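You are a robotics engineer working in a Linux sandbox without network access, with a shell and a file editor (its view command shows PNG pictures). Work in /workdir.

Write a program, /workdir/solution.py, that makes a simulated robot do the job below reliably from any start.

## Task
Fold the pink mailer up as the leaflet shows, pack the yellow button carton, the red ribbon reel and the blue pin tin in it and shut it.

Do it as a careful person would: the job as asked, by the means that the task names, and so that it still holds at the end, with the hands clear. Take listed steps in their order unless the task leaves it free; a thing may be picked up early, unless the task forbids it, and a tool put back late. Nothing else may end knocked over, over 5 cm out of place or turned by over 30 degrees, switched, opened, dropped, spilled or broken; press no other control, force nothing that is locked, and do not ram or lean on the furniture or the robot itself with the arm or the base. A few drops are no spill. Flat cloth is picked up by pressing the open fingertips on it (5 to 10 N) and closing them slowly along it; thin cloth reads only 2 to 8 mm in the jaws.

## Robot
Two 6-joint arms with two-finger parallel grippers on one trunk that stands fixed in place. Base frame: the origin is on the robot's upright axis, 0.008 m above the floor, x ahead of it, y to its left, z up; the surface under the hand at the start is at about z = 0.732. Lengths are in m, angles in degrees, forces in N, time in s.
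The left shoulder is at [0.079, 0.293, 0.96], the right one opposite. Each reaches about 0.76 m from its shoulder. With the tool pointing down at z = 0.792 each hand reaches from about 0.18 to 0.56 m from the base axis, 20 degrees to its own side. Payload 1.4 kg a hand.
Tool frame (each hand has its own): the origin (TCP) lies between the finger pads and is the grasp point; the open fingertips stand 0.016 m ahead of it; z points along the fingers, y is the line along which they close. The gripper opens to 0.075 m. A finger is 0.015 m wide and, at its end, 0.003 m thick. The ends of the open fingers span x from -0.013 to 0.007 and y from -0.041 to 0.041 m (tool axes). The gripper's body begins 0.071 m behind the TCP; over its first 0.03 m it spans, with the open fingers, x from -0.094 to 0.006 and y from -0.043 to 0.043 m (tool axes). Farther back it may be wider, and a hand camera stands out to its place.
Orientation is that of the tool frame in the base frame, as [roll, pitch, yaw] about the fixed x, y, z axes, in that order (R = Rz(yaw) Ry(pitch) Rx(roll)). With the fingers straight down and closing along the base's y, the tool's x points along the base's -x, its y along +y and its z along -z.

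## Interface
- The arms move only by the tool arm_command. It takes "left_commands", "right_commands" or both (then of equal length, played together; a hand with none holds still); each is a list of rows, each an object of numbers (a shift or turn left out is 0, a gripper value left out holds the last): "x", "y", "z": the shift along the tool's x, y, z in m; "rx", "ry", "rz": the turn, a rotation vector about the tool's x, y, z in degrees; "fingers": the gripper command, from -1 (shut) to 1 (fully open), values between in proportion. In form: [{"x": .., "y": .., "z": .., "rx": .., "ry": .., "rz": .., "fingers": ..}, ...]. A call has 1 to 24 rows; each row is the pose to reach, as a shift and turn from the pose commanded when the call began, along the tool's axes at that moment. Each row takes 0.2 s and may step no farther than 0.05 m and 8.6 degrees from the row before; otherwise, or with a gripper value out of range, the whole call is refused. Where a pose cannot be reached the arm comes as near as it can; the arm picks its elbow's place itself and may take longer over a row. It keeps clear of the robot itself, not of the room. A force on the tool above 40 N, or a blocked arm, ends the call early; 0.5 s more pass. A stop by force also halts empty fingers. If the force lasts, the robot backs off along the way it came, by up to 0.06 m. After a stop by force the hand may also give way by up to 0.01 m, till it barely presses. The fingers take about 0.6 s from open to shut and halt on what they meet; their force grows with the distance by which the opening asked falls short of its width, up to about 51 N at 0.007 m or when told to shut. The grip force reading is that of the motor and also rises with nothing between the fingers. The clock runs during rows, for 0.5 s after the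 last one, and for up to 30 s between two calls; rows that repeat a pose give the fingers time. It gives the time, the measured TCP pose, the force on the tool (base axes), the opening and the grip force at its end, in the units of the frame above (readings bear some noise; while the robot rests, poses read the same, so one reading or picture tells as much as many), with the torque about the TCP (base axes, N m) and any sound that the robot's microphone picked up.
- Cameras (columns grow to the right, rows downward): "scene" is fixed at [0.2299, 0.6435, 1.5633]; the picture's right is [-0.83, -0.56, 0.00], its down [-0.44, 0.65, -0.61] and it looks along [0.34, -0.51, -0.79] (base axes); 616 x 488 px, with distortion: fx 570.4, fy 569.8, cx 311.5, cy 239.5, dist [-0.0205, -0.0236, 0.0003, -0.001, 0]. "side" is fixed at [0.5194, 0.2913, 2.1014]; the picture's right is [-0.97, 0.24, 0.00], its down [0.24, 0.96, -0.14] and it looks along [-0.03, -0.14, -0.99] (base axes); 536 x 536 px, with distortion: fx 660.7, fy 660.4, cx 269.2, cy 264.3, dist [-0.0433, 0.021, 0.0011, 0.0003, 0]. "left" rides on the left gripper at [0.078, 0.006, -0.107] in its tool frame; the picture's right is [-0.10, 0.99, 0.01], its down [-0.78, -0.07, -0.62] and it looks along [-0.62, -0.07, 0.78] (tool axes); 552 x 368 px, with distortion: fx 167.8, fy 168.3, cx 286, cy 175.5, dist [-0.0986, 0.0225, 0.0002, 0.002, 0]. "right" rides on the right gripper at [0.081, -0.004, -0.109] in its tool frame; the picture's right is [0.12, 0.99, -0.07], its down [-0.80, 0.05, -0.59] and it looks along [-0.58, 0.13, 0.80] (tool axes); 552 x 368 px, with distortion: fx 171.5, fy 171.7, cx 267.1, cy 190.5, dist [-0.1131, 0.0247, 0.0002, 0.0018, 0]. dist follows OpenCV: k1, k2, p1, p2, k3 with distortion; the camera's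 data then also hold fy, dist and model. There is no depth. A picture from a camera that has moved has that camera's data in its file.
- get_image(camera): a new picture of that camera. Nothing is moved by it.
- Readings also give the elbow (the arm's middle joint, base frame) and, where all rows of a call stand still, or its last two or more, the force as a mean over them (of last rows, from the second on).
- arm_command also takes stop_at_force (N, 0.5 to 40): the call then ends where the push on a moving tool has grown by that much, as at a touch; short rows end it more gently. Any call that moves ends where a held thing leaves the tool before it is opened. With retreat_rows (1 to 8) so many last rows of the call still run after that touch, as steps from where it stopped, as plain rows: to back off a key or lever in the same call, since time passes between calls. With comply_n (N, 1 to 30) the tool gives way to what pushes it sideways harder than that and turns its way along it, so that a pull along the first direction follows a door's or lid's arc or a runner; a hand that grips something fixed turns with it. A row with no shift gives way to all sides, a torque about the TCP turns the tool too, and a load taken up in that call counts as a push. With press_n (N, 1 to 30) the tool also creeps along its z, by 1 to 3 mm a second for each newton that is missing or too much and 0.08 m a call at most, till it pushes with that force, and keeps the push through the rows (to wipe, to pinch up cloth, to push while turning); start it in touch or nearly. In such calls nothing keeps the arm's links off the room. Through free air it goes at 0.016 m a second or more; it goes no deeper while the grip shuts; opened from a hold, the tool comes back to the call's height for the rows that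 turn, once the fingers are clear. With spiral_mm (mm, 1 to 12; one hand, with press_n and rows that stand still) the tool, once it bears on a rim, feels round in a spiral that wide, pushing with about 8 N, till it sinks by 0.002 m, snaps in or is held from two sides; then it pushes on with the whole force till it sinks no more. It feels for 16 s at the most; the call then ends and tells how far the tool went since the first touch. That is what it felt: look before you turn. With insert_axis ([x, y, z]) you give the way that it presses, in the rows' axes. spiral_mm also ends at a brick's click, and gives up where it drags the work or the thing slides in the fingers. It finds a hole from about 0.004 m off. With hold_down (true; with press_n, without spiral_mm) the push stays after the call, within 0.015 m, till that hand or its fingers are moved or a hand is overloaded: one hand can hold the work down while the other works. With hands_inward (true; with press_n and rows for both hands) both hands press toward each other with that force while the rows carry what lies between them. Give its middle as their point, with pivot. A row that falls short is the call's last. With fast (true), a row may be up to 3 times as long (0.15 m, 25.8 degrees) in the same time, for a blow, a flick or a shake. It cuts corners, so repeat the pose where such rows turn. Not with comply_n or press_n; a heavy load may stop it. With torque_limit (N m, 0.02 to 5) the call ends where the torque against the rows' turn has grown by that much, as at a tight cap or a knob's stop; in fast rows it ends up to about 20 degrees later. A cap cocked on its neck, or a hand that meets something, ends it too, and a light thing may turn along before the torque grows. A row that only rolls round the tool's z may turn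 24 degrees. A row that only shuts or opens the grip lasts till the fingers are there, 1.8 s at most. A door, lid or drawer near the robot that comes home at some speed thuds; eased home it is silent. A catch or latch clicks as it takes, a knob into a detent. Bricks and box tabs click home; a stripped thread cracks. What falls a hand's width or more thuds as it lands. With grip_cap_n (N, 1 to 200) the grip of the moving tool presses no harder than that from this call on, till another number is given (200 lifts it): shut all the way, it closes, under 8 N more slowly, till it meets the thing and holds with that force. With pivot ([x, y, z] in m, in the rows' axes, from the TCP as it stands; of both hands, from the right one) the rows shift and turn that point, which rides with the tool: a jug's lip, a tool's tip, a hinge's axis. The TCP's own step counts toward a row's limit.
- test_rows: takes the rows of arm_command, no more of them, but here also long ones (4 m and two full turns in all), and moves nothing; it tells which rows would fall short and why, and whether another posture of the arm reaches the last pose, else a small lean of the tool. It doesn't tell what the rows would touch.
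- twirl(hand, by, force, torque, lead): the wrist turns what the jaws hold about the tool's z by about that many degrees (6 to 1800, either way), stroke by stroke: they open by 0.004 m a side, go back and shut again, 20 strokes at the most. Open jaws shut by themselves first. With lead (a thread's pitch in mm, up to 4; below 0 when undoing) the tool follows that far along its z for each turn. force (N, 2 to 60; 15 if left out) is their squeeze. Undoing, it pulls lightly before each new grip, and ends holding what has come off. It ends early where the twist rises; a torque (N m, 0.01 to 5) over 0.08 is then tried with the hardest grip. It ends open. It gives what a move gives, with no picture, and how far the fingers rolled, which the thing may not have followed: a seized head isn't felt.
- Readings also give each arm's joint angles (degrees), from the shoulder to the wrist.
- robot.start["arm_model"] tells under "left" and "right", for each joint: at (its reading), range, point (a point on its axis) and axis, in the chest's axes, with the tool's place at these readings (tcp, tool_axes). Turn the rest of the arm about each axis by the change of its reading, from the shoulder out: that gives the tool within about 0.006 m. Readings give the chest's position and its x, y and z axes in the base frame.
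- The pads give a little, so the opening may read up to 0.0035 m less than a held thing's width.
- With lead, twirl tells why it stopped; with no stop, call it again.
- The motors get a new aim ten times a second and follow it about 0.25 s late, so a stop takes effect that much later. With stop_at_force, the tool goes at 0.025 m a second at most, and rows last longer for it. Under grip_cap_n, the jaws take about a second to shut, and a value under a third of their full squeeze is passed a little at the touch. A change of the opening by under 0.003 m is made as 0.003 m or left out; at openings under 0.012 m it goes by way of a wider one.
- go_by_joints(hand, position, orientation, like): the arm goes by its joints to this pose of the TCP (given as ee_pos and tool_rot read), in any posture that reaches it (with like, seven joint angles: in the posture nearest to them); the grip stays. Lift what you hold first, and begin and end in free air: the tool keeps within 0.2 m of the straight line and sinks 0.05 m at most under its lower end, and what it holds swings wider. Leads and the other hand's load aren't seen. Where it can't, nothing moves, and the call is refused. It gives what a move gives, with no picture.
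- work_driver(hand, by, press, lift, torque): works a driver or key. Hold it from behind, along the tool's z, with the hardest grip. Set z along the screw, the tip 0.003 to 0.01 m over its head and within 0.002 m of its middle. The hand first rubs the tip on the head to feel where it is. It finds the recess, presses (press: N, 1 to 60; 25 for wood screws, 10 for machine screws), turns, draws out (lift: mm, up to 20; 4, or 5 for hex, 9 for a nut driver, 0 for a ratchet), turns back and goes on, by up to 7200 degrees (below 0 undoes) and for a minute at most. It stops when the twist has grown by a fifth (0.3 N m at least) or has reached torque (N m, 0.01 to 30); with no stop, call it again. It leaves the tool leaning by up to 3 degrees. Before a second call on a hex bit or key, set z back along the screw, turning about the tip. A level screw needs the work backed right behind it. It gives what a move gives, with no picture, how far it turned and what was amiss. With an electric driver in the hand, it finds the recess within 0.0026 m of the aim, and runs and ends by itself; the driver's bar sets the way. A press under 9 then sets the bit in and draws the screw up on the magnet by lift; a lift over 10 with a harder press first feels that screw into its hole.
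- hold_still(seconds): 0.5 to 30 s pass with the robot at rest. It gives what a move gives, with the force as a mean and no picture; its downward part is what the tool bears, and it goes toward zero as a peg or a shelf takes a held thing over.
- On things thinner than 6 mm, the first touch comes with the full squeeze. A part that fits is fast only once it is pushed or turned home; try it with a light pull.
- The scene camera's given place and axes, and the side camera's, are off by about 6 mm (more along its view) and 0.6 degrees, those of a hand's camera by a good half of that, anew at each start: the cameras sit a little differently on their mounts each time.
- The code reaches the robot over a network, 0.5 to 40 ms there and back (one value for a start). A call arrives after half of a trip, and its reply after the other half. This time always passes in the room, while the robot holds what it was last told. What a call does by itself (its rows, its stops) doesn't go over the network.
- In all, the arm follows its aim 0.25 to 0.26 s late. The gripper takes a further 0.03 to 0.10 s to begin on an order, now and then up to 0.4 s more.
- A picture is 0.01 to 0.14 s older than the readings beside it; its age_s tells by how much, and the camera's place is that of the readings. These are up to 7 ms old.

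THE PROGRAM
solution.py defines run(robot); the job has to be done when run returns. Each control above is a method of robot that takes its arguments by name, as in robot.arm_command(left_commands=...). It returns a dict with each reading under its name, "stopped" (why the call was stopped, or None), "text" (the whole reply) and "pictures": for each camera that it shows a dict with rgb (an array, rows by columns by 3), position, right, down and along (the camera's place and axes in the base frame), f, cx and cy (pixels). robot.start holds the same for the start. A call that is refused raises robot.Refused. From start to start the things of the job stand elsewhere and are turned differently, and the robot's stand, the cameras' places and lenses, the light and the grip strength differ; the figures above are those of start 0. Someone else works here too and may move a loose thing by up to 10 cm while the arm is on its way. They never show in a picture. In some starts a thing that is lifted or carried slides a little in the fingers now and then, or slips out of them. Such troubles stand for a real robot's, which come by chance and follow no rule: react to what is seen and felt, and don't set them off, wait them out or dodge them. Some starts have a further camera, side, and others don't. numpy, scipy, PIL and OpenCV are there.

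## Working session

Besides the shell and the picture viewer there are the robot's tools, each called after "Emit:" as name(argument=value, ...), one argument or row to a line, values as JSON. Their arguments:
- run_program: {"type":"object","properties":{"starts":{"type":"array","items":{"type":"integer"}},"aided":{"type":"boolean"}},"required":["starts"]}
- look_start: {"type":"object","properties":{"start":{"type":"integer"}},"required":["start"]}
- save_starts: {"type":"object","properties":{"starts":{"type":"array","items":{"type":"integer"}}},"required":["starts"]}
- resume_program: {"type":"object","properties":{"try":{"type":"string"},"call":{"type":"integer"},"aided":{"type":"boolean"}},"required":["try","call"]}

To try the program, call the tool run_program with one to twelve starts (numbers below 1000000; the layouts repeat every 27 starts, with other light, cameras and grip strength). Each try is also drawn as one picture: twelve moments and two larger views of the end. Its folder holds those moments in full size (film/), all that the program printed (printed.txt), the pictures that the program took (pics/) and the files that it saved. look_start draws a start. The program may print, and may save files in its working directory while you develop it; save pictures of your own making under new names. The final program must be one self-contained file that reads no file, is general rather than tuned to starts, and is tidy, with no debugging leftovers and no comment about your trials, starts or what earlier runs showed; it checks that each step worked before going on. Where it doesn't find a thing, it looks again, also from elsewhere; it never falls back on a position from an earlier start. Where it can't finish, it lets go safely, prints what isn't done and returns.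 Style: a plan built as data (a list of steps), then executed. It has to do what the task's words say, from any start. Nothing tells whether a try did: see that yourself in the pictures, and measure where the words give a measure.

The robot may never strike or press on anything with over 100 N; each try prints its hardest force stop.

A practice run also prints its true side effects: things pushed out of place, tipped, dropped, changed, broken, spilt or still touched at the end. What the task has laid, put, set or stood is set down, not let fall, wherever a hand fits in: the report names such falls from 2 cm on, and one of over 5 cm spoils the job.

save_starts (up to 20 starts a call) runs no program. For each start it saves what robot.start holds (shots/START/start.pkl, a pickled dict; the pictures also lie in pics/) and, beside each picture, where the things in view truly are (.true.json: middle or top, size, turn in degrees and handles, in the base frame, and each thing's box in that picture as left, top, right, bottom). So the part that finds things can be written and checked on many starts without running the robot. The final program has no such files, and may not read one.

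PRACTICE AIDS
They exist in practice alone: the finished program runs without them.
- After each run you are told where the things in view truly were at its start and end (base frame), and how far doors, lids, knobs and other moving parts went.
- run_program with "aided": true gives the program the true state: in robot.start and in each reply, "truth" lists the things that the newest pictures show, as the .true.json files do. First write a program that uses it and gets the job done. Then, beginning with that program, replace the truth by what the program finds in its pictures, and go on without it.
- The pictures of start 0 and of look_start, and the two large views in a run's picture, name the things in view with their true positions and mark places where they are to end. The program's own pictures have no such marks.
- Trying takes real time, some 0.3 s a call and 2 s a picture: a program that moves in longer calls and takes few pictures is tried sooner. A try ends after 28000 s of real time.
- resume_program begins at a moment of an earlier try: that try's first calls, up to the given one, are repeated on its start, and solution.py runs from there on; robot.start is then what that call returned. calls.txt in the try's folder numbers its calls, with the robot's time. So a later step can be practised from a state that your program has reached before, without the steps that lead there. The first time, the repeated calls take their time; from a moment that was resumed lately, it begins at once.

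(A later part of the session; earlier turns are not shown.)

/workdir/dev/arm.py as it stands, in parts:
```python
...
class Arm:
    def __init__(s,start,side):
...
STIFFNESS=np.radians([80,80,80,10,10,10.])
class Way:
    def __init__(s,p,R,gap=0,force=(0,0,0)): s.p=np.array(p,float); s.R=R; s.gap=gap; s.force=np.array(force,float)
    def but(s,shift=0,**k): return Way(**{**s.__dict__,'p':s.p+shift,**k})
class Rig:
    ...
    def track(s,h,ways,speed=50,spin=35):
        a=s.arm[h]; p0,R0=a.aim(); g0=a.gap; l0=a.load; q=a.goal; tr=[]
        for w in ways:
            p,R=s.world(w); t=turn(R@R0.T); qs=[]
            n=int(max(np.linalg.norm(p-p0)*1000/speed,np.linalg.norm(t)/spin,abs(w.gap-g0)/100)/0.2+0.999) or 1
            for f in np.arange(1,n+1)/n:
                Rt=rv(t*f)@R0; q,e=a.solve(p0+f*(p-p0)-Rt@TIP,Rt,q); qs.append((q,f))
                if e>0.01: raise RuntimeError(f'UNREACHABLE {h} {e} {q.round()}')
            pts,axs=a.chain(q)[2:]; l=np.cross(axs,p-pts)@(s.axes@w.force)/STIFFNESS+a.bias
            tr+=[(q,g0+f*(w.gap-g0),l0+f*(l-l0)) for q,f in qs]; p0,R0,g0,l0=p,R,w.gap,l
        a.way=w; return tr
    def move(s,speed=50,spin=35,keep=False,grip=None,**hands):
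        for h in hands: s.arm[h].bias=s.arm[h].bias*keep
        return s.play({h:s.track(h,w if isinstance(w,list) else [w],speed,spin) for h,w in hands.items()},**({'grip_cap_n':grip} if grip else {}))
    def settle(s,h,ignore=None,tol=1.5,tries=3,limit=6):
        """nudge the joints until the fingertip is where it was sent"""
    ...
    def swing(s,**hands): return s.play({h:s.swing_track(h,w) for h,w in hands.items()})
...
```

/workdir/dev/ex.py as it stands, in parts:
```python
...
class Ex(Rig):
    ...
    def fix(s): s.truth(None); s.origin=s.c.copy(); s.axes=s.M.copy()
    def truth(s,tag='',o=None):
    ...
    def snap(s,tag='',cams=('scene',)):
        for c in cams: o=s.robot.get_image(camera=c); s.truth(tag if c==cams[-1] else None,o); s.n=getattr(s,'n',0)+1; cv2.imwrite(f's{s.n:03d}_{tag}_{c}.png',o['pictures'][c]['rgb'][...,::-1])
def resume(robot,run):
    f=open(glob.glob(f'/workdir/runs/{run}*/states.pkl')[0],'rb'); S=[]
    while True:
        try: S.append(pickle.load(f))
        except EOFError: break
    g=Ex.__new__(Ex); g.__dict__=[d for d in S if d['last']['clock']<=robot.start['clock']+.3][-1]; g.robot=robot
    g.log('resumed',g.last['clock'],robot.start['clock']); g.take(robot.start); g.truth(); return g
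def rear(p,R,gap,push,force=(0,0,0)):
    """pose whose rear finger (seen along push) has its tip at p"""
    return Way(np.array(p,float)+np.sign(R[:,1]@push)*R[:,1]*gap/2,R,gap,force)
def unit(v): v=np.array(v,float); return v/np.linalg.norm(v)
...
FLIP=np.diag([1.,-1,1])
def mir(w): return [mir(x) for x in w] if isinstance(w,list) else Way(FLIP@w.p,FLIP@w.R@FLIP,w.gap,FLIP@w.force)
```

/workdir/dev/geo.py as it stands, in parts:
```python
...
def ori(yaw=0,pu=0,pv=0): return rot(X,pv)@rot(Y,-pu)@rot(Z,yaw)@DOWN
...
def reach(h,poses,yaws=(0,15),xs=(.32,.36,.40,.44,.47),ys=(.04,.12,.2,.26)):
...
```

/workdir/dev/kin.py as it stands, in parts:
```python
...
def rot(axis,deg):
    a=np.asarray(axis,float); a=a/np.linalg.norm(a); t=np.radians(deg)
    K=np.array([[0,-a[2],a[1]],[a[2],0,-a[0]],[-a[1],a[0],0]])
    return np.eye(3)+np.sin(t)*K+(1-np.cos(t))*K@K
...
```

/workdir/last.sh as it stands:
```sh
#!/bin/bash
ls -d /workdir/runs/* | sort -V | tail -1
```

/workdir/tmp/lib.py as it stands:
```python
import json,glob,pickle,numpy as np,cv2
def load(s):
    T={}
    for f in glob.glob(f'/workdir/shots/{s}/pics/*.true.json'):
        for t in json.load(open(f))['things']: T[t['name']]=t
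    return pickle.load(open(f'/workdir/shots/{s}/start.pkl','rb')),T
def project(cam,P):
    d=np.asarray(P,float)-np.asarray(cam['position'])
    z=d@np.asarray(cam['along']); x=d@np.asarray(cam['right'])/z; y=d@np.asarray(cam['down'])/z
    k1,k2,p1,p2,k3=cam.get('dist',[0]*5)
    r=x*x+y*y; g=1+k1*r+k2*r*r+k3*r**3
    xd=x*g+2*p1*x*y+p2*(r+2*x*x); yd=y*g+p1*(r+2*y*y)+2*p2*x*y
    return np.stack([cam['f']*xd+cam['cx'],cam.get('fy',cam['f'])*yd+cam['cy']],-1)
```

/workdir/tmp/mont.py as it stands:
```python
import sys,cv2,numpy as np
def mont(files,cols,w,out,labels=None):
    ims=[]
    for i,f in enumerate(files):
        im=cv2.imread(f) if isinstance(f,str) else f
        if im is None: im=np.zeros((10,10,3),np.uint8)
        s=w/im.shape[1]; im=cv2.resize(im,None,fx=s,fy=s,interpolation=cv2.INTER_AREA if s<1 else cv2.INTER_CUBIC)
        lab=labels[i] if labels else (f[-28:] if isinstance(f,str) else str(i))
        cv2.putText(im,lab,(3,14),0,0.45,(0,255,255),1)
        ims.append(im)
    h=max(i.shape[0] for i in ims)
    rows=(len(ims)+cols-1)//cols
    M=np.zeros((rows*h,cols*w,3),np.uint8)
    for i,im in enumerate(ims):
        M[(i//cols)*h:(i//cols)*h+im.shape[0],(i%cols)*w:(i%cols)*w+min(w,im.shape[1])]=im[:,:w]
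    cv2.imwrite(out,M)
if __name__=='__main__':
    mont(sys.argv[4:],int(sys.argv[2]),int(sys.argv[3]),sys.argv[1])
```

```bash
cd /workdir && cat dev/model.py dev/geo.py dev/kin.py tmp/dry.py show.sh
```

```text
import numpy as np, cv2
from scipy.spatial.transform import Rotation as Rot
from kin import rot
HALF=0.0015
def mirror(pts): return [(u,-v) for u,v in pts]
def symmetric(pts): return pts+mirror(pts)[::-1]
# name: parent, hinge point, hinge axis, outline in mm (open at the hinge)
def die_cut():
    P={'base':(None,(0,0),(1,0),symmetric([(-59,93.3),(59,93.3)])),
       'front':('base',(-59,0),(0,1),symmetric([(-59,90),(-121.3,90),(-121.3,10.5),(-113.8,7.5),(-110.6,1)])),
       'back':('base',(59,0),(0,-1),symmetric([(59,90),(122.2,90)])),
       'lid':('back',(122.2,0),(0,-1),symmetric([(122.2,82),(236.8,82)])),
       'tuck':('lid',(236.8,0),(0,-1),symmetric([(236.8,77),(273,76.6),(282.5,73.3),(289.8,66.5),(293.2,57)]))}
    for n,s in(('L',1),('R',-1)):
        f=(lambda p:p) if s>0 else mirror
        P['fear'+n]=('front',(0,90*s),(s,0),f([(-62.5,90),(-62.5,139.5),(-66,143),(-103.6,143),(-117.7,118),(-119.3,90)]))
        P['bear'+n]=('back',(0,90*s),(s,0),f([(62.5,90),(62.5,139.5),(66,143),(104.5,143),(118.5,118),(120.3,90)]))
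        P['outer'+n]=('base',(0,93.3*s),(s,0),f([(-60.5,93.3),(-60.5,156.4),(60.5,156.4),(60.5,93.3)]))
        P['top'+n]=('outer'+n,(0,156.4*s),(s,0),f([(-56,156.4),(-56,163),(56,163),(56,156.4)]))
        P['inner'+n]=('top'+n,(0,163*s),(s,0),f([(-56,163),(-53.4,222.7),(53.4,222.7),(56,163)]))
        P['wing'+n]=('lid',(0,82*s),(s,0),f([(125,82),(127,92),(133.5,103.3),(147,118),(172.6,134.6),(211.6,134.6),(229.8,82)]))
    return {k:(p,np.array([*h,0])/1e3,np.array([*a,0.]),np.c_[np.array(o)/1e3,np.zeros(len(o))]) for k,(p,h,a,o) in P.items()}
PANELS=die_cut()
def panel_frames(angles):
    F={}
    for k,(par,h,a,_) in PANELS.items():
        if par is None: F[k]=(np.eye(3),np.zeros(3)); continue
        R,t=F[par]; Q=rot(a,angles.get(k,0.)); F[k]=(R@Q,t+R@(h-Q@h))
    return F
def inside(poly,pts):
    x,y=pts[...,0,None],pts[...,1,None]; a=poly[:,:2]; b=np.roll(a,-1,0)
    with np.errstate(divide='ignore',invalid='ignore'):
        c=((a[:,1]>y)!=(b[:,1]>y))&(x<(b[:,0]-a[:,0])*(y-a[:,1])/(b[:,1]-a[:,1])+a[:,0])
    return c.sum(-1)%2==1
def edge_samples(step=0.004):
    out=[]
    for k,(_,_,_,o) in PANELS.items():
        for a,b in zip(o,np.roll(o,-1,0)):
            L=np.linalg.norm(b-a)
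            if L<0.005: continue
            n=np.cross(b-a,[0,0,1])/L
            if inside(o,(a+b)/2+n*5e-4): n=-n
            m=max(1,int(L/step))
            for t in (np.arange(m)+.5)/m:
                p=a+t*(b-a); free=not any(inside(q[3],p+n*0.001) for q in PANELS.values())
                slit=free and any(inside(q[3],p+n*0.006) for q in PANELS.values())
                tab=k.startswith('inner') and abs(n[1])>.9 and 0.015<abs(p[0])<0.045
                if not tab: out.append((k,p,n,free,slit))
    return [np.array(c) for c in zip(*out)]
def project(cam,P):
    d=np.asarray(P,float)-cam['position']
    z=d@cam['along']; zz=np.maximum(z,1e-3); x=d@cam['right']/zz; y=d@cam['down']/zz
    k1,k2,p1,p2,k3=cam.get('dist',[0]*5)
    r=np.minimum(x*x+y*y,9); g=1+k1*r+k2*r*r+k3*r**3
    xd=x*g+2*p1*x*y+p2*(r+2*x*x); yd=y*g+p1*(r+2*y*y)+2*p2*x*y
    q=np.stack([cam['f']*xd+cam['cx'],cam.get('fy',cam['f'])*yd+cam['cy']],-1)
    return np.where(((z>0.01)&(r<9))[...,None],q,-1e3)
def moved(cam,R,p):
    c=dict(cam); c['position']=p; c['right'],c['down'],c['along']=R.T; return c
def camR(cam):
    return Rot.from_matrix(np.stack([cam['right'],cam['down'],cam['along']],1)).as_matrix()
def sample(img,q):
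    q=np.asarray(q,np.float32); s=q.shape[:-1]; q=q.reshape(-1,s[-1],2)
    return cv2.remap(img,q[...,0],q[...,1],cv2.INTER_LINEAR,borderMode=cv2.BORDER_REPLICATE).reshape(s+img.shape[2:])
import sys,pickle; sys.path[:0]=['/workdir/dev','/workdir/tmp']
from arm import *
DOWN=Rm([180,0,180])
def ori(yaw=0,pu=0,pv=0): return rot(X,pv)@rot(Y,-pu)@rot(Z,yaw)@DOWN
def on(panel,angles,tip,R=None):
    Q,t=panel_frames(angles)[panel]; p=Q@np.array(tip,float)+t*1000
    return p if R is None else (p,Q@R)
def flat_hand(deg,cam=1):
    """hand lying in the sheet, pointing at deg from +u; cam=1: camera to the left of that"""
    d=rot(Z,deg)@X; x=cam*np.cross(Z,d); return np.stack([x,np.cross(d,x),d],1)
def cloud(gap):
    """mm, from the tip, tool axes"""
    P=[];L=[]
    for s in(-1,1):
        for b in np.linspace(0,87,16):
            for t in np.linspace(0,1,5):
                for y in(0,2.5+(min(b,50)*.3)*(1-.7*t)): P.append((3+b*.04-t*(6+b*.7),s*(gap/2+y),-b)); L.append('f+' if s>0 else 'f-')
    for x in np.linspace(-94,6,9):
        for y in np.linspace(-43,43,8):
            for z in(-87,-102,-117): P.append((x,y,z)); L.append('body')
    for z in np.linspace(-117,-215,9):
        for t in np.arange(12)*np.pi/6: P.append((-44+31*np.cos(t),31*np.sin(t),z)); L.append('motor')
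    for x in np.linspace(-10,85,10): P.append((x,0,-138)); L.append('stalk')
    for d in np.r_[np.eye(3),-np.eye(3)]*16: P.append(np.array([88,0,-134])+d); L.append('cam')
    return np.array(P,float),np.array(L)
def clear(p,R,gap,ang,lim=6):
    P,L=cloud(gap); P=P@R.T+p; out={}
    for k,(Q,t) in panel_frames(ang).items():
        q=(P-t*1000)@Q; o=PANELS[k][3][:,:2]*1000; a=o; b=np.roll(o,-1,0)-a
        s=np.clip(((q[:,None,:2]-a)*b).sum(-1)/(b*b).sum(-1),0,1); e=np.linalg.norm(q[:,None,:2]-a-s[...,None]*b,axis=-1).min(1)
        d=np.hypot(np.where(inside(o,q),0,e),q[:,2])-1.5
        for l in set(L[d<lim]): out[f'{l}>{k}']=round(d[L==l].min())
    for l in('body','motor','cam'):
        z=P[L==l,2].min()
        if z<40: out[l+' z']=round(z)
    return out
_L={}
def layouts():
    if not _L:
        from lib import load
        for s in range(27):
            st,T=load(s); m=T['pink mailer']; _L[s]=(np.array(m['centre']),m['yaw']+90)
        _L['arms']={h:Arm(st,h) for h in('left','right')}
    return _L
def ik(h,c,yaw,p,R,q=None):
    a=layouts()['arms'][h]; M=rot(Z,yaw); R=M@R; p=c+M@p/1000
    if q is not None: return a.solve(p-R@TIP,R,q)
    return min((a.solve(p-R@TIP,R,np.r_[a.at[:5],r],n=50) for r in(0,-90,90)),key=lambda r:r[1])
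def reach(h,poses,yaws=(0,15),xs=(.32,.36,.40,.44,.47),ys=(.04,.12,.2,.26)):
    for y in ys:
        row=[]
        for yaw in yaws:
            for x in xs:
                q=None; worst=(0,0,''); low=1
                for i,(p,R) in enumerate(poses):
                    q,e=ik(h,np.array([x,y,.74]),yaw,p,R,q); a=layouts()['arms'][h]
                    lim=''.join(str(j+1) for j in range(6) if min(q[j]-a.rng[j,0],a.rng[j,1]-q[j])<2.1)
                    worst=max(worst,(e,i,lim)); low=min(low,a.chain(q)[2][3:5,0].min())
                row.append('%9s'%(('ok' if low>.18 else 'x%.2f'%low) if worst[0]<.002 else '%d@%d:%s'%(worst[0]*1000,*worst[1:])))
            row.append('|')
        print('y',y,*row)
import numpy as np
from scipy.spatial.transform import Rotation as Rot
def Rm(rpy): return Rot.from_euler('xyz',rpy,degrees=True).as_matrix()
def rpy(R): return Rot.from_matrix(R).as_euler('xyz',degrees=True).tolist()
def rot(axis,deg):
    a=np.asarray(axis,float); a=a/np.linalg.norm(a); t=np.radians(deg)
    K=np.array([[0,-a[2],a[1]],[a[2],0,-a[0]],[-a[1],a[0],0]])
    return np.eye(3)+np.sin(t)*K+(1-np.cos(t))*K@K
class Kin:
    def __init__(s,start,side):
        m=start['arm_model'][side]; ix=[0,1,3,4,5,6]
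        C=np.array(start['chest axes']).T; c=np.array(start['chest position'])
        s.at=np.array(m['at'])[ix]; s.rng=np.array(m['range'])[ix]
        s.pt=np.array(m['point'])[ix]@C.T+c; s.ax=np.array(m['axis'])[ix]@C.T
        s.tcp=C@m['tcp']+c; s.R=Rm(start[side+'_tool_rot'])
    def fk(s,q,full=False):
        R=np.eye(3);t=np.zeros(3);pts=[];axs=[]
        for i in range(6):
            pts.append(R@s.pt[i]+t);axs.append(R@s.ax[i])
            Q=rot(s.ax[i],q[i]-s.at[i]); t=t+R@(s.pt[i]-Q@s.pt[i]); R=R@Q
        p=R@s.tcp+t
        if full: return p,R@s.R,np.array(pts),np.array(axs)
        return p,R@s.R
    def ik(s,p,R,q=None,n=40):
        q=np.array(s.at if q is None else q,float)
        for _ in range(n):
            pp,RR,pts,axs=s.fk(q,True)
            e=np.r_[p-pp,0.2*Rot.from_matrix(R@RR.T).as_rotvec()]
            if np.linalg.norm(e)<2e-4: break
            J=np.r_[np.cross(axs,pp-pts).T,0.2*axs.T]
            d=np.degrees(np.linalg.solve(J.T@J+1e-4*np.eye(6),J.T@e)); d*=min(1,25/np.abs(d).max())
            q=np.clip(q+d,s.rng[:,0],s.rng[:,1])
        return q,np.linalg.norm(e)
import sys,os,pickle,runpy; sys.path[:0]=['/workdir/dev','/workdir/tmp']
import ex,arm,numpy as np
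from lib import load
os.chdir('/tmp')
class Rb:
    start=pickle.load(open('/workdir/runs/005_start7/out.pkl','rb'))[0]
if len(sys.argv)>1: Rb.start['clock']=float(open(f'/workdir/runs/{sys.argv[1]}_start7/calls.txt').read().split('\n')[int(sys.argv[2])-1].split()[1])
def play(s,tracks,**kw):
    for h,tr in tracks.items():
        a=s.arm[h]
        for q,_,l in tr:
            m=np.minimum(q+l-a.rng[:,0],a.rng[:,1]-q-l); x=a.chain(q)[2][3:5]
            if m.min()<2.5 or (x[:,0]<.19).any(): print('near limit',h,q.round(),x[:,0].round(2),a.way.p.round()); break
        a.goal,a.gap,a.load=tr[-1]; a.q=a.goal.copy(); a.width=max(a.gap,2.4)
    return True
ex.Ex.play=play; ex.Ex.look=ex.Ex.snap=ex.Ex.wait=ex.Ex.log=ex.Ex.settle=lambda *a,**k:None
class D(dict):
    def get(s,k,d=None): return d
ex.Ex.ang=property(lambda s:D(s.__dict__.get("ang",{})),lambda s,v:None)
if len(sys.argv)>1: ex.Ex.truth=ex.Ex.take=lambda *a,**k:None
try: runpy.run_path('/workdir/solution.py')['run'](Rb()); print('dry ok')
except RuntimeError as e:
    import traceback; print(e,[f.lineno for f in traceback.extract_tb(e.__traceback__) if 'solution' in f.filename])
#!/bin/bash
cd /workdir; d=${3:-$(./last.sh)}; echo $d; python3 - $d <<'P' | cut -c1-${2:-190} | uniq | tail -${1:-40}
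import sys,re
C=[(float(l.split()[1]),l.split()[0]) for l in open(sys.argv[1]+'/calls.txt') if l[0].isdigit()]
for l in open(sys.argv[1]+'/log.txt'): print(re.sub(r'@([\d.]+)',lambda m:'#'+min(C,key=lambda c:abs(c[0]-float(m[1])))[1],l.rstrip()))
P
ls $d/s0*.png >/dev/null 2>&1 && python3 tmp/mont.py tmp/a.png 2 520 $d/s0*.png; date +%H:%M
```

Emit:
resume_program(
  try="049_start7",
  call=12,
  aided=true,
)

```text
start 7: the program ran to its end; ended at 68 s after 40 calls; force stops 0; side effects: notions mailer is still touched; picture: runs/057_start7/film.png
truly, at the start (base frame, m): pink mailer middle [0.348, 0.094, 0.741], turned -79.0 degrees; yellow button carton middle [0.457, -0.227, 0.757], turned 136.0 degrees; pink mailer inside top [0.352, 0.095, 0.742], turned -79.0 degrees; red ribbon reel middle [0.307, -0.225, 0.758], turned 7.0 degrees; blue pin tin middle [0.376, -0.238, 0.756], turned 52.0 degrees; pink mailer front wall middle [0.259, 0.077, 0.741], turned to 0.0 degrees (shut 90.0, open 0.0); pink mailer right front ear middle [0.283, -0.037, 0.741], turned to -0.0 degrees (shut 90.0, open 0.0); notions board middle [0.373, -0.232, 0.744], turned -87.0 degrees; pink mailer right outer wall middle [0.372, -0.028, 0.741], turned to -0.0 degrees (shut 90.0, open 0.0); pink mailer right wall top middle [0.379, -0.063, 0.741], turned to 0.0 degrees (shut 90.0, open 0.0); pink mailer right inner wall middle [0.385, -0.096, 0.741], turned to 0.0 degrees (shut 90.0, open 0.0); pink mailer left front ear middle [0.237, 0.191, 0.741], turned to -0.0 degrees (shut 90.0, open 0.0); pink mailer back wall middle [0.437, 0.112, 0.741], turned to -0.0 degrees (shut 90.0, open 0.0); pink mailer left outer wall middle [0.323, 0.217, 0.741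], turned to -0.0 degrees (shut 90.0, open 0.0); pink mailer right back ear middle [0.458, -0.002, 0.741], turned to 0.0 degrees (shut 90.0, open 0.0); pink mailer left wall top middle [0.316, 0.251, 0.741], turned to 0.0 degrees (shut 90.0, open 0.0)
truly, at the end (base frame, m): pink mailer middle [0.37, 0.106, 0.741], turned -84.0 degrees; yellow button carton middle [0.457, -0.227, 0.757], turned 136.0 degrees; pink mailer inside top [0.374, 0.106, 0.742], turned -84.0 degrees; red ribbon reel middle [0.307, -0.225, 0.758], turned 7.0 degrees; blue pin tin middle [0.376, -0.238, 0.756], turned 52.0 degrees; pink mailer front wall middle [0.28, 0.096, 0.744], turned to 4.9 degrees (shut 90.0, open 0.0); pink mailer back wall middle [0.46, 0.115, 0.742], turned to 2.4 degrees (shut 90.0, open 0.0); pink mailer right front ear middle [0.293, -0.019, 0.744], turned to 0.0 degrees (shut 90.0, open 0.0); pink mailer left outer wall middle [0.357, 0.23, 0.741], turned to 0.1 degrees (shut 90.0, open 0.0); pink mailer left back ear middle [0.447, 0.231, 0.742], turned to 0.0 degrees (shut 90.0, open 0.0); pink mailer right outer wall middle [0.383, -0.019, 0.741], turned to 0.1 degrees (shut 90.0, open 0.0); pink mailer right back ear middle [0.471, -0.001, 0.742], turned to 0.0 degrees (shut 90.0, open 0.0); pink mailer left front ear middle [0.269, 0.212, 0.744], turned to 0.0 degrees (shut 90.0, open 0.0); pink mailer left wall top middle [0.353, 0.265, 0.741], turned to 0.1 degrees (shut 90.0, open 0.0); pink mailer lid middle [0.548, 0.124, 0.746], turned to -0.1 degrees (shut 90.0, open 0.0); pink mailer right wall top middle [0.387, -0.053, 0.741], turned to 0.1 degrees (shut 90.0, open 0.0)
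truly, parts that move: pink mailer front wall turns from 90 (shut) to 0 (open) degrees: 0 at the start, 0 to 5.8 on the way, 4.9 at the end; pink mailer right front ear turns from 90 (shut) to 0 (open) degrees: -0 at the start, -0 to -0 on the way, 0 at the end; pink mailer right outer wall turns from 90 (shut) to 0 (open) degrees: -0 at the start, -0 to 0.9 on the way, 0.1 at the end; pink mailer right wall top turns from 90 (shut) to 0 (open) degrees: 0 at the start, 0 to 0.1 on the way, 0.1 at the end; pink mailer right inner wall turns from 90 (shut) to 0 (open) degrees: 0 at the start, 0 to 0 on the way, -0 at the end; pink mailer left front ear turns from 90 (shut) to 0 (open) degrees: -0 at the start, -0 to -0 on the way, 0 at the end; pink mailer back wall turns from 90 (shut) to 0 (open) degrees: -0 at the start, -0 to 5.5 on the way, 2.4 at the end; pink mailer left outer wall turns from 90 (shut) to 0 (open) degrees: -0 at the start, -0 to 0.9 on the way, 0.1 at the end
```

```bash
cd /workdir && ./show.sh 40
```

```text
/workdir/runs/057_start7
resumed 13.1 13.1
 #12 c -11,2,0 5,0  | l 3,124,31 e3,-1,1 F0,0,-2 g0 r 3,-121,33 e3,4,3 F0,-1,-2 g0
hold #15 c 0,0,0 5,0  | l 84,-3,1 e-4,2,-0 F-2,1,21 g0
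bite #17 c 0,0,0 5,0  | l 82,-4,0 e-6,1,-1 F0,-1,18 g0 r -81,-25,4 e3,0,5 F-8,-2,4 g74
7 #18 c 1,-0,6 5,6 back=6 front=2 | r -79,-25,24 e3,-0,-1 F-7,-1,-3 g74
35 #19 c 1,-1,1 6,1 back=1 front=0 | r -27,-29,116 e34,-4,8 F-0,0,-2 g58
73 #21 c 1,-1,1 6,1  | r 31,-42,160 e8,-17,-18 F-3,-1,-0 g38
rel #26 c 1,-1,1 6,1  | l 85,-4,1 e-3,1,0 F-1,-1,20 g0 r -99,-26,62 e-1,-1,-2 F1,0,1 g75
hold #33 c 1,-1,0 6,0  | l 17,-3,1 e-3,2,0 F-3,1,24 g0
bite #39 c 0,0,0 6,0  | l 11,-1,-0 e-9,4,-1 F5,1,20 g0 r -80,-26,5 e4,-1,6 F-11,-2,4 g75
40 #40 c 0,0,0 6,0 front=6 | r -51,-33,50 e20,-8,2 F-3,0,-4 g74
55 #41 c 0,0,0 6,0  | l 16,-1,1 e-4,4,-0 F1,1,21 g0 r -47,-33,58 e17,-8,-1 F-1,-1,-4 g64
rel #42 c 0,0,0 6,0  | r -106,-26,15 e-3,-1,-4 F-0,1,2 g50
bite #44 c 0,0,0 6,0 front=-0 | l 12,-0,-0 e-8,5,-1 F7,3,19 g0 r -63,-23,10 e20,2,11 F-13,-5,2 g74
40 #45 c 0,0,0 6,0 front=5 | r -50,-33,46 e20,-8,-2 F-2,2,-4 g75
55 #46 c 0,0,0 6,0  | l 15,-1,0 e-5,4,-1 F-2,1,22 g0 r -46,-33,58 e18,-8,-1 F-1,-1,-3 g65
rel #47 c 0,0,0 6,0  | r -105,-27,15 e-3,-2,-3 F-0,1,2 g50
bite #49 c 0,0,0 6,0 front=-0 | l 12,-0,-1 e-8,5,-2 F6,3,19 g0 r -64,-20,10 e20,5,11 F-11,-4,4 g74
40 #50 c 0,0,0 6,0 front=5 | r -49,-32,48 e21,-7,-1 F-1,2,-3 g75
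55 #51 c 0,0,0 6,0  | l 15,-1,0 e-5,4,-1 F0,-1,21 g0 r -46,-33,59 e18,-8,-0 F-1,-0,-3 g64
rel #52 c 0,0,0 6,0  | r -103,-27,14 e-0,-2,-4 F-0,0,2 g50
12:24
```

View /workdir/runs/057_start7/film.png

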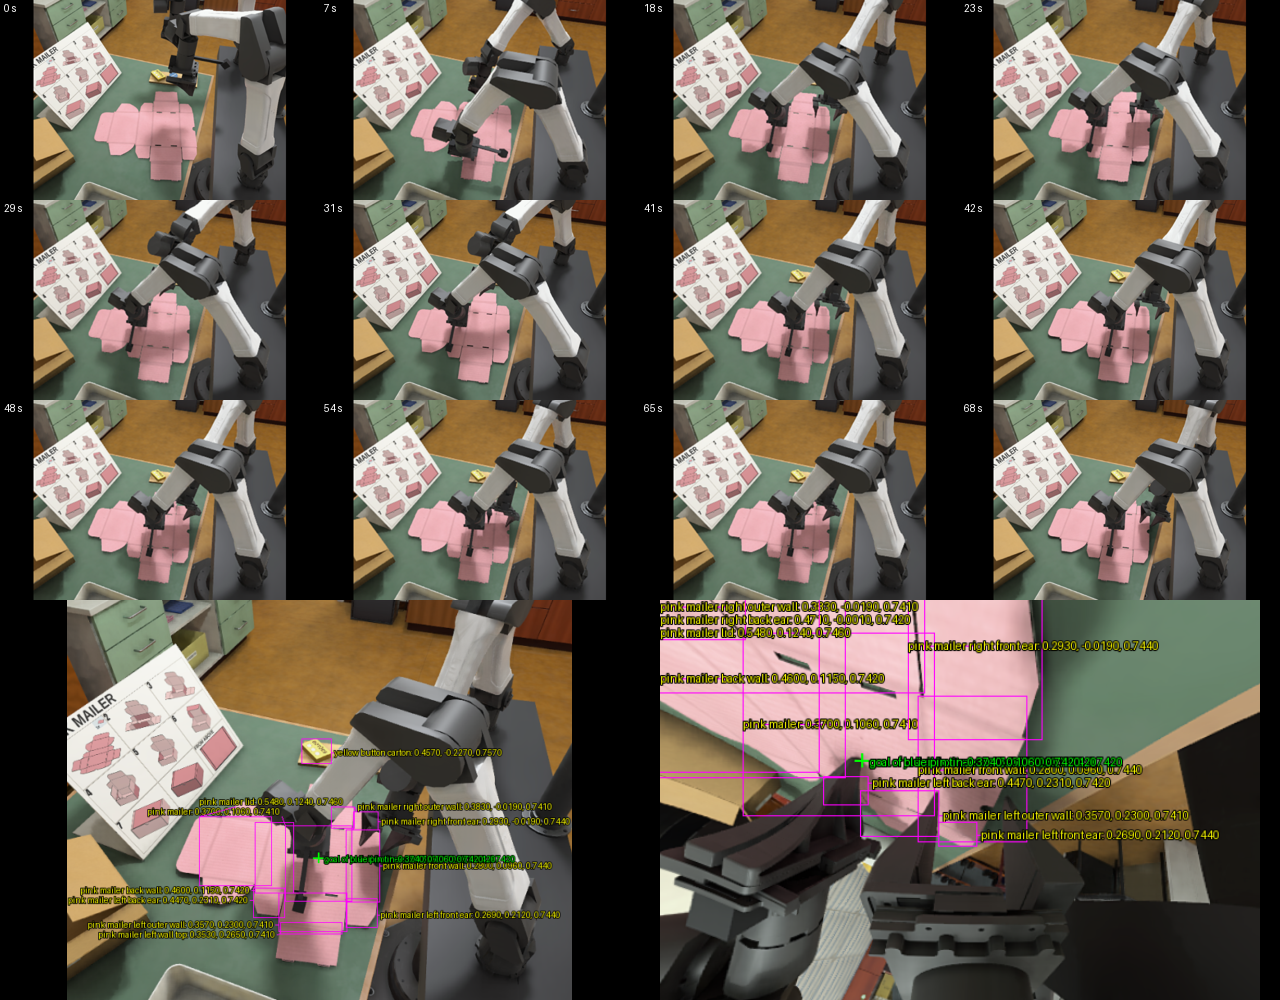

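```bash
cd /workdir && for r in runs/0[2-5]*; do echo "$r $(wc -l < $r/calls.txt)"; done | tr '\n' ';'; ls start0/pics shots/0 shots/0/pics
```

```text
runs/020_start7 436;runs/021_start7 35;runs/022_start7 31;runs/023_start7 27;runs/024_start7 18;runs/025_start2 66;runs/025_start21 66;runs/025_start7 66;runs/026_start7 18;runs/027_start7 19;runs/028_start7 8;runs/029_start7 22;runs/030_start7 19;runs/031_start7 30;runs/032_start7 40;runs/033_start7 37;runs/034_start7 17;runs/035_start7 25;runs/036_start7 43;runs/037_start7 23;runs/038_start7 46;runs/039_start7 35;runs/040_start7 23;runs/041_start7 44;runs/042_start7 49;runs/043_start7 27;runs/044_start7 39;runs/045_start7 50;runs/046_start7 30;runs/047_start7 34;runs/048_start7 63;runs/049_start7 25;runs/050_start7 28;runs/051_start7 42;runs/052_start7 56;runs/053_start7 85;runs/054_start7 70;runs/055_start7 69;runs/056_start7 70;runs/057_start7 52;shots/0:
pics
start.pkl

shots/0/pics:
000_left.json
000_left.png
000_left.true.json
000_right.json
000_right.png
000_right.true.json
000_scene.json
000_scene.png
000_scene.true.json
000_side.json
000_side.png
000_side.true.json

start0/pics:
000_left.json
000_left.png
000_right.json
000_right.png
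000_scene.json
000_scene.png
000_side.json
000_side.png
```

```bash
cd /workdir && grep -l "grip" runs/0*/solution.py | tr '\n' ' '; echo; cat runs/020_start7/solution.py | cut -c1-220; tail -30 runs/020_start7/log.txt | cut -c1-150; head -12 runs/049_start7/solution.py | cut -c1-260
```

```text
runs/024_start7/solution.py runs/026_start7/solution.py runs/027_start7/solution.py runs/028_start7/solution.py runs/029_start7/solution.py runs/030_start7/solution.py runs/031_start7/solution.py runs/033_start7/solution.py runs/037_start7/solution.py runs/039_start7/solution.py runs/043_start7/solution.py runs/053_start7/solution.py runs/054_start7/solution.py runs/055_start7/solution.py runs/056_start7/solution.py 
import sys; sys.path[:0]=['/workdir/dev']
from ex import *
def run(robot):
    g=Ex(robot); g.setup('/workdir/tmp/cal7.pkl'); at,ori=g.at,g.ori
    L=ori(0,0,-8)
    g.swing('left',at(0,240,50),L,0)
    R=ori(0,0,15)
    g.swing('right',at(0,-40,40),R,0)
    g.move('right',[(at(0,-40,10),R,None),(at(0,-40,-8),R,None)],0.05); g.truth(tag='hold')
    g.move('right',[(at(0,-80,-8),R,None)],0.03); g.truth(tag='dragged')
    g.move('right',[(g.arm['right'].tip()[0]+[0,0,.04],R,None)],0.05)
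    R=ori(90,0,30)
    g.swing('right',at(0,-60,60),R,0.075)
    g.move('right',[(at(0,-60,10),R,None),(at(0,-60,-22),R,None)],0.05); g.truth(tag='hold')
    def end():
        g.truth(tag=None); R,t=panel_frames(g.ang)['innerL']; return (1000*(R@[0,.2227,0]+t))[1:]
    def lift(yaw,gap,lean,d,press):
        L=ori(yaw,0,-lean); off=-L[:,1]*gap/2; f=lambda:g.loc(g.arm['left'].tip()[0]-off)[1:]
        g.move('left',[(at(0,232,12)+off,L,gap),(at(0,230,-press)+off,L,gap),(at(0,222-d,-press)+off,L,gap)],0.05)
        v0=f()-end()
        for z in (5,10,14,18):
            g.move('left',[(at(0,222-d,z)+off,L,gap)],.03)
            if f()[1]>7: break
        e=end(); g.move('left',[(at(0,234,z)+off,L,gap)],.05)
        return ('%s %3.0f,%2.0f>%3.0f,%4.1f'%('OK' if e[1]>4 else '--',*v0,*(f()-e)))
    for name,yaw,gap in(('inner',0,.04),('outer',0,0),('xedge',90,0)):
        g.swing('left',at(0,240,50),ori(yaw,0,-5),gap)
        for lean in (5,15,25,35,50):
            g.swing('left',at(0,240,30),ori(yaw,0,-lean),gap)
            g.log(name,lean,' | '.join(lift(yaw,gap,lean,d,p) for p in(4,14) for d in(7,14,24)))
        g.truth(tag='after')
UNREACHABLE left 0.1535 [ 37.  53. 155. -74.  75. 116.]
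UNREACHABLE left 0.1755 [ 37.  53. 155. -74.  75. 116.]
UNREACHABLE left 0.1757 [ 37.  56. 153. -76.  75. 116.]
UNREACHABLE left 0.1759 [ 37.  58. 152. -77.  75. 116.]
UNREACHABLE left 0.1762 [ 37.  61. 151. -78.  75. 116.]
UNREACHABLE left 0.1776 [ 38.  60. 149. -76.  76. 116.]
UNREACHABLE left 0.179 [ 39.  60. 148. -74.  76. 116.]
UNREACHABLE left 0.1803 [ 39.  59. 146. -72.  77. 116.]
UNREACHABLE left 0.1815 [ 40.  59. 145. -70.  77. 116.]
EXTRA {'stopped in row 11 (left hand)': 'the force on the tool passed its limit at 40 N (the readings are from after the stop) (hand on the other arm)
STOPPED stopped in row 11 (left hand): the force on the tool passed its limit at 40 N (the readings are from after the stop) (hand on the other arm); 
UNREACHABLE left 0.02 [ 41.  51. 148. -76.  81. 116.]
UNREACHABLE left 0.0437 [ 41.  51. 148. -74.  81. 116.]
UNREACHABLE left 0.0672 [ 41.  52. 148. -73.  81. 116.]
UNREACHABLE left 0.0904 [ 41.  52. 148. -72.  81. 116.]
UNREACHABLE left 0.1134 [ 41.  52. 148. -70.  80. 116.]
UNREACHABLE left 0.1362 [ 40.  52. 147. -69.  79. 116.]
UNREACHABLE left 0.1587 [ 40.  53. 147. -68.  78. 116.]
UNREACHABLE left 0.181 [ 39.  53. 147. -67.  77. 116.]
UNREACHABLE left 0.0219 [ 39.  53. 148. -68.  77. 116.]
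UNREACHABLE left 0.0437 [ 39.  54. 149. -69.  76. 116.]
UNREACHABLE left 0.0656 [ 39.  54. 150. -70.  76. 116.]
UNREACHABLE left 0.0875 [ 38.  54. 150. -71.  76. 116.]
UNREACHABLE left 0.1093 [ 38.  54. 151. -72.  76. 116.]
UNREACHABLE left 0.1312 [ 38.  54. 152. -73.  76. 116.]
UNREACHABLE left 0.153 [ 37.  55. 153. -75.  75. 116.]
UNREACHABLE left 0.1748 [ 37.  55. 154. -76.  75. 116.]
EXTRA {'left hand out of reach, approached as far as the arm can': "row 3 (row 3: the arm would meet the robot's body; short by 0.005 m and 0.0 degree
xedge 50 --  21,15> 20,14.5 | -- -22,17> 12,14.6 | -- -24,15> 13,14.2 | --   1,19> -1,19.5 | -- -18,24>-19,25.2 | -- -25,24>-21,27.6
after @636.7 c 444,-179,741 33,0  | l -12,202,28 e7,-51,45 F-1,-0,14
import sys; sys.path[:0]=['/workdir/dev']
from ex import *
def run(robot):
    g=Ex(robot); g.setup('/workdir/tmp/cal7.pkl')
    def D(w,f=0,a=0,b=0): return dict(left=Way((0,125,w),ori(0,10,-15),0,(a,0,-f)),right=Way((0,-125,w),ori(0,10,15),0,(b,0,-f)))
    g.swing(**D(30)); g.move(**D(0)); g.move(**D(0,3)); g.truth('press')
    g.origin[:2]=.38,.105; g.axes=rot(Z,0)
    g.move(30,10,**D(0,3,2,1)); g.truth('drag')
    for h in g.arm: g.settle(h,Z,3)
    g.move(**D(0)); g.move(**D(30)); g.truth('up'); g.fix()
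    L=Way((35,-15,1),ori(0,0,-35))
    P=lambda u,w,lean=6,gap=75,f=(0,0,0):rear((u,-25,w),rot(Y,-lean)@ori(90,0,30),gap,X,f)
```

```bash
cd /workdir && for r in 024 026; do tail -n +4 runs/${r}_start7/solution.py | cut -c1-200; cut -c1-130 runs/${r}_start7/log.txt | tail -12; done
```

```text
def run(robot):
    g=Ex(robot); g.setup('/workdir/tmp/cal7.pkl')
    R=ori(0,5,25); P=lambda v,w:rear((88,-v,w),R,.03,Y)
    L=ori(0,5,-20)
    g.play({'right':g.swing_track('right',*W(g,*P(155,50))),'left':g.swing_track('left',*W(g,(85,50,50),L,.02))})
    go(g,'left',[((85,50,10),L),((85,50,-18),L)]); g.truth(tag='hold')
    for k in range(3):
        go(g,'right',[P(152,12),P(150,-6),P(124,-6)]); g.truth(tag='in')
        go(g,'right',[P(124,6),P(122,14),P(119,22)],.02); g.truth(tag='22')
        go(g,'right',[P(115,30),P(110,36),P(104,41),P(101,44)],.03); g.truth(tag='44')
        if g.ang.get('bearR',0)>30: break
        go(g,'right',[P(160,45)])
    else: return
    def G(th,lam,eps,gap=0,v=112): return (*on('bearR',dict(back=th,bearR=eps),(93,-v,0),flat_hand(180-lam)),gap)
    go(g,'right',[G(0,90,60,.012,135),G(0,90,58,.012)],.03); g.truth(tag='deep')
    go(g,'right',[G(0,90,58,0)],grip_cap_n=25); g.truth(tag='pinch'); g.log(g.arm['right'].width)
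    go(g,'left',[((85,50,30),L),((0,200,100),ori(0,0,-10))],.15)
    for a in((20,80,50),(45,68,35),(70,62,15),(90,62,0),(120,62,-10),(152,62,-20)):
        go(g,'right',[G(*a)],spin=25); g.truth(tag=str(a))
        if a[0]==90: g.snap('a',('scene','left'))
    g.snap('b',('scene','left'))
44 @11.2 c 348,94,741 11,0 bearR=35 | r 90,-116,38 e2,-29,-13 F-0,-5,1
deep @13.8 c 348,94,741 11,0 bearR=21 | r 93,-101,23 e-0,0,4 F-1,-1,2
pinch @14.7 c 348,94,741 11,0 bearR=21 | r 92,-102,20 e-1,0,2 F-2,-1,2
0.0004
(20, 80, 50) @18.3 c 345,95,741 11,0 bearR=12 | r 79,-108,16 e-9,-2,-11 F4,2,-1
(45, 68, 35) @19.9 c 345,95,741 11,0 bearR=12 | r 69,-109,24 e-6,-1,-9 F5,2,-1
(70, 62, 15) @21.8 c 345,95,741 11,0 bearR=12 | r 58,-112,24 e-7,-1,-10 F4,1,-2
(90, 62, 0) @23.3 c 345,95,741 11,0 bearR=12 | r 57,-113,26 e-2,-1,-8 F5,1,-2
a @23.3 c 345,95,741 11,0 bearR=12 | r 57,-113,26 e-2,-1,-8 F5,1,-2
(120, 62, -10) @25.3 c 345,95,741 11,0 bearR=12 | r 39,-113,23 e-6,-1,-8 F2,-0,-2
(152, 62, -20) @27.2 c 345,95,741 11,0 bearR=12 | r 25,-111,19 e-7,-1,-4 F1,-1,2
b @27.2 c 345,95,741 11,0 bearR=12 | r 25,-111,19 e-7,-1,-4 F1,-1,2
def run(robot):
    g=Ex(robot); g.setup('/workdir/tmp/cal7.pkl')
    R=ori(0,5,25); P=lambda v,w:rear((88,-v,w),R,.03,Y)
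    L=ori(0,5,-20)
    g.play({'right':g.swing_track('right',*W(g,*P(155,50))),'left':g.swing_track('left',*W(g,(85,50,50),L,.02))})
    go(g,'left',[((85,50,10),L),((85,50,-18),L)]); g.truth(tag='hold')
    for k in range(3):
        go(g,'right',[P(152,12),P(150,-6),P(124,-6)]); g.truth(tag='in')
        go(g,'right',[P(124,6),P(122,14),P(119,22)],.02); g.truth(tag='22')
        go(g,'right',[P(115,30),P(110,36),P(104,42),P(100,47)],.03); g.truth(tag='47')
        if g.ang.get('bearR',0)>40: break
        go(g,'right',[P(160,45)])
    else: return
    def G(th,lam,eps,gap=0,v=112): return (*on('bearR',dict(back=th,bearR=eps),(93,-v,0),flat_hand(180-lam)),gap)
    go(g,'right',[P(102,38),P(103,19)],.03); g.truth(tag='deep')
    go(g,'right',[G(0,90,62,.004),G(0,90,62,0)],.02,grip_cap_n=25); g.truth(tag='pinch'); g.log(g.arm['right'].width)
    go(g,'left',[((85,50,30),L),((0,200,100),ori(0,0,-10))],.15)
    for a in((20,80,50),(45,68,35),(70,62,15),(90,62,0),(120,62,-10),(152,62,-20)):
        go(g,'right',[G(*a)],spin=25); g.truth(tag=str(a))
        if a[0]==90: g.snap('a',('scene','left'))
    g.snap('b',('scene','left'))
47 @11.4 c 348,94,741 11,0 bearR=60 | r 91,-100,55 e3,-14,1 F0,-3,-1
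deep @13.1 c 348,94,741 11,0 bearR=18 | r 90,-121,23 e2,-32,-3 F0,-5,4
pinch @15.3 c 348,94,741 11,0 bearR=20 | r 86,-108,18 e-7,-8,-1 F-6,-2,1
0.0
(20, 80, 50) @18.9 c 347,94,741 11,0 bearR=20 | r 83,-106,26 e-4,-1,-2 F4,0,-1
(45, 68, 35) @20.4 c 347,94,741 11,0 bearR=20 | r 74,-108,33 e-0,-0,-0 F4,1,-1
(70, 62, 15) @22.4 c 347,94,741 11,0 bearR=20 | r 62,-112,32 e-3,-0,-2 F3,1,-1
(90, 62, 0) @23.9 c 347,94,741 11,0 bearR=20 | r 59,-112,33 e-0,-0,-1 F3,1,-3
a @23.9 c 347,94,741 11,0 bearR=20 | r 59,-112,33 e-0,-0,-1 F3,1,-3
(120, 62, -10) @25.9 c 347,94,741 11,0 bearR=20 | r 44,-112,30 e-2,0,-1 F2,0,-2
(152, 62, -20) @27.8 c 347,94,741 11,0 bearR=20 | r 28,-110,20 e-5,0,-3 F0,-0,1
b @27.8 c 347,94,741 11,0 bearR=20 | r 28,-110,20 e-5,0,-3 F0,-0,1
```

```bash
cd /workdir && python3 - <<'E'
s=open('dev/arm.py').read()
s=s.replace("def __init__(s,p,R,gap=0,force=(0,0,0)): s.p=np.array(p,float);","def __init__(s,p,R,gap=0,force=(0,0,0),torque=(0,0,0)): s.torque=np.array(torque,float); s.p=np.array(p,float);")
s=s.replace("l=np.cross(axs,p-pts)@(s.axes@w.force)/STIFFNESS+a.bias","l=(np.cross(axs,p-pts)@(s.axes@w.force)+axs@(s.axes@w.torque))/STIFFNESS+a.bias")
open('dev/arm.py','w').write(s)
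s=open('dev/ex.py').read()
s=s.replace("    return Way(np.array(p,float)+np.sign(R[:,1]@push)*R[:,1]*gap/2,R,gap,force)","    d=np.sign(R[:,1]@push)*R[:,1]*gap/2; return Way(np.array(p,float)+d,R,gap,force,np.cross(force,d)/1000+torque)").replace("def rear(p,R,gap,push,force=(0,0,0)):","def rear(p,R,gap,push,force=(0,0,0),torque=0):")
s=s.replace("w.gap,FLIP@w.force)","w.gap,FLIP@w.force,-FLIP@w.torque)")
open('dev/ex.py','w').write(s)
E
cat > solution.py <<'E'
import sys; sys.path[:0]=['/workdir/dev']
from ex import *
def run(robot):
    g=resume(robot,'049'); g.fix()
    P=lambda w,t,gap=75,f=0,m=0,u=-53:rear((u,-45,w),rot(Y,t)@ori(90,0,8),gap,-X,(0,0,-f),m*Y)
    g.swing(right=P(40,-3),left=Way((0,220,100),ori(0,10,-15)))
    g.move(right=P(8,-3)); g.settle('right',tol=1); g.truth('above')
    g.move(20,right=[P(1,-3),P(1,-3,75,4,-.15),P(1,-3,75,10,-.25),P(1,-3,75,18,-.25)]); g.snap('press',('right',))
    g.move(20,grip=20,right=[P(1,-3,x,18,-.25) for x in(72,69,66,64,64)]); g.snap('bite',('right',))
    for t in(8,20,35,50):
        g.move(30,15,right=P(1+t/25,t,64,16,.3,-56)); g.truth(str(t))
    g.snap('50',('right','scene'))
    g.move(30,25,right=[P(2,28,64,12,0,-56),P(2,28,75,3,0,-56),P(20,28)]); g.truth('rel')
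E
python3 tmp/dry.py 049 12
```

```text
UNREACHABLE right 0.01788731259503899 [ 48.  76.  37.  86.  57. -52.] [11]
```

```bash
cd /workdir && cat > tmp/r.py <<'E'
import sys; sys.path[:0]=['/workdir/dev']
from ex import *
for h,v,pv in(('left',30,0),('left',30,-15),('right',-45,20),('right',-45,35)):
    print(h,v,pv)
    W=[rear((-55,v,1),rot(Y,t)@ori(90 if h=='right' else -90,0,pv),64,-X) for t in(0,15,30,40)]
    geo.reach(h,[(w.p,w.R) for w in W],(-5,5),(.36,.39,.42),(.04,.14,.24))
E
python3 tmp/r.py
```

```text
left 30 0
y 0.04        ok    24@3:4   117@3:4 |        ok        ok    62@3:4 |
y 0.14        ok        ok     4@3:4 |        ok        ok        ok |
y 0.24        ok        ok        ok |        ok        ok        ok |
left 30 -15
y 0.04        ok        ok     9@3:4 |        ok        ok        ok |
y 0.14        ok        ok        ok |        ok        ok        ok |
y 0.24        ok        ok        ok |        ok        ok        ok |
right -45 20
y 0.04        ok        ok        ok |        ok        ok    32@3:4 |
y 0.14        ok        ok     31@3: |    13@3:4    20@3:4     63@3: |
y 0.24     35@3:     51@3:     66@3: |     47@3:   65@3:34     77@3: |
right -45 35
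y 0.04        ok        ok        ok |        ok        ok        ok |
y 0.14        ok        ok        ok |        ok        ok        ok |
y 0.24        ok        ok     16@3: |      4@3:     25@3:    44@3:3 |
```

```bash
cd /workdir && cat > solution.py <<'E'
import sys; sys.path[:0]=['/workdir/dev']
from ex import *
def run(robot):
    g=resume(robot,'049'); g.fix()
    P=lambda w,t,gap=75,f=0,m=0,u=-53:rear((u,40,w),rot(Y,t)@ori(-90,0,-12),gap,-X,(0,0,-f),m*Y)
    g.swing(left=P(40,-3),right=Way((0,-200,100),ori(0,10,15)))
    g.move(left=P(8,-3)); g.settle('left',tol=1); g.truth('above')
    g.move(20,left=[P(1,-3),P(1,-3,75,4,-.15),P(1,-3,75,10,-.25),P(1,-3,75,18,-.25)]); g.snap('press',('left',))
    g.move(20,grip=20,left=[P(1,-3,x,18,-.25) for x in(72,69,66,64,64)]); g.snap('bite',('left',))
    for t in(8,20,32,45):
        g.move(30,15,left=P(1+t/25,t,64,16,.3,-56)); g.truth(str(t))
    g.snap('45',('left','right'))
    g.move(30,25,left=[P(2,28,64,12,0,-56),P(2,28,75,3,0,-56),P(20,28)]); g.truth('rel')
E
python3 tmp/dry.py 049 12
```

```text
dry ok
```

Emit:
resume_program(
  try="049_start7",
  call=12,
  aided=true,
)

```text
start 7: the program ran to its end; ended at 31 s after 16 calls; force stops 0; side effects: none; picture: runs/058_start7/film.png
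truly, at the start (base frame, m): pink mailer middle [0.348, 0.094, 0.741], turned -79.0 degrees; yellow button carton middle [0.457, -0.227, 0.757], turned 136.0 degrees; pink mailer inside top [0.352, 0.095, 0.742], turned -79.0 degrees; red ribbon reel middle [0.307, -0.225, 0.758], turned 7.0 degrees; blue pin tin middle [0.376, -0.238, 0.756], turned 52.0 degrees; pink mailer front wall middle [0.259, 0.077, 0.741], turned to 0.0 degrees (shut 90.0, open 0.0); pink mailer right front ear middle [0.283, -0.037, 0.741], turned to -0.0 degrees (shut 90.0, open 0.0); notions board middle [0.373, -0.232, 0.744], turned -87.0 degrees; pink mailer right outer wall middle [0.372, -0.028, 0.741], turned to -0.0 degrees (shut 90.0, open 0.0); pink mailer right wall top middle [0.379, -0.063, 0.741], turned to 0.0 degrees (shut 90.0, open 0.0); pink mailer right inner wall middle [0.385, -0.096, 0.741], turned to 0.0 degrees (shut 90.0, open 0.0); pink mailer left front ear middle [0.237, 0.191, 0.741], turned to -0.0 degrees (shut 90.0, open 0.0); pink mailer back wall middle [0.437, 0.112, 0.741], turned to -0.0 degrees (shut 90.0, open 0.0); pink mailer left outer wall middle [0.323, 0.217, 0.741], turned to -0.0 degrees (shut 90.0, open 0.0); pink mailer right back ear middle [0.458, -0.002, 0.741], turned to 0.0 degrees (shut 90.0, open 0.0); pink mailer left wall top middle [0.316, 0.251, 0.741], turned to 0.0 degrees (shut 90.0, open 0.0)
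truly, at the end (base frame, m): pink mailer middle [0.368, 0.106, 0.741], turned -84.0 degrees; yellow button carton middle [0.457, -0.227, 0.757], turned 136.0 degrees; pink mailer inside top [0.372, 0.107, 0.743], turned -84.0 degrees; red ribbon reel middle [0.307, -0.225, 0.758], turned 7.0 degrees; blue pin tin middle [0.376, -0.238, 0.756], turned 52.0 degrees; pink mailer front wall middle [0.279, 0.098, 0.748], turned to 12.1 degrees (shut 90.0, open 0.0); pink mailer left front ear middle [0.269, 0.214, 0.747], turned to 0.0 degrees (shut 90.0, open 0.0); pink mailer right inner wall middle [0.387, -0.087, 0.741], turned to -0.0 degrees (shut 90.0, open 0.0); pink mailer left outer wall middle [0.356, 0.231, 0.741], turned to 0.0 degrees (shut 90.0, open 0.0); pink mailer right wall top middle [0.384, -0.053, 0.741], turned to 0.1 degrees (shut 90.0, open 0.0); pink mailer right outer wall middle [0.38, -0.018, 0.741], turned to 0.0 degrees (shut 90.0, open 0.0); pink mailer left wall top middle [0.353, 0.266, 0.741], turned to 0.1 degrees (shut 90.0, open 0.0); pink mailer right front ear middle [0.291, -0.018, 0.747], turned to 0.0 degrees (shut 90.0, open 0.0); notions board middle [0.373, -0.232, 0.744], turned -87.0 degrees; pink mailer right back ear middle [0.468, -0.001, 0.741], turned to 0.0 degrees (shut 90.0, open 0.0); pink mailer left inner wall middle [0.349, 0.3, 0.741], turned to 0.0 degrees (shut 90.0, open 0.0)
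truly, parts that move: pink mailer front wall turns from 90 (shut) to 0 (open) degrees: 0 at the start, 0 to 35.7 on the way, 12.1 at the end; pink mailer right front ear turns from 90 (shut) to 0 (open) degrees: -0 at the start, -0 to -0 on the way, 0 at the end; pink mailer right outer wall turns from 90 (shut) to 0 (open) degrees: -0 at the start, -0 to -0 on the way, 0 at the end; pink mailer right wall top turns from 90 (shut) to 0 (open) degrees: 0 at the start, 0 to 0.1 on the way, 0.1 at the end; pink mailer right inner wall turns from 90 (shut) to 0 (open) degrees: 0 at the start, 0 to 0 on the way, -0 at the end; pink mailer left front ear turns from 90 (shut) to 0 (open) degrees: -0 at the start, -0 to -0 on the way, 0 at the end; pink mailer back wall turns from 90 (shut) to 0 (open) degrees: -0 at the start, -0 to -0 on the way, -0 at the end; pink mailer left outer wall turns from 90 (shut) to 0 (open) degrees: -0 at the start, -0 to -0 on the way, 0 at the end
```

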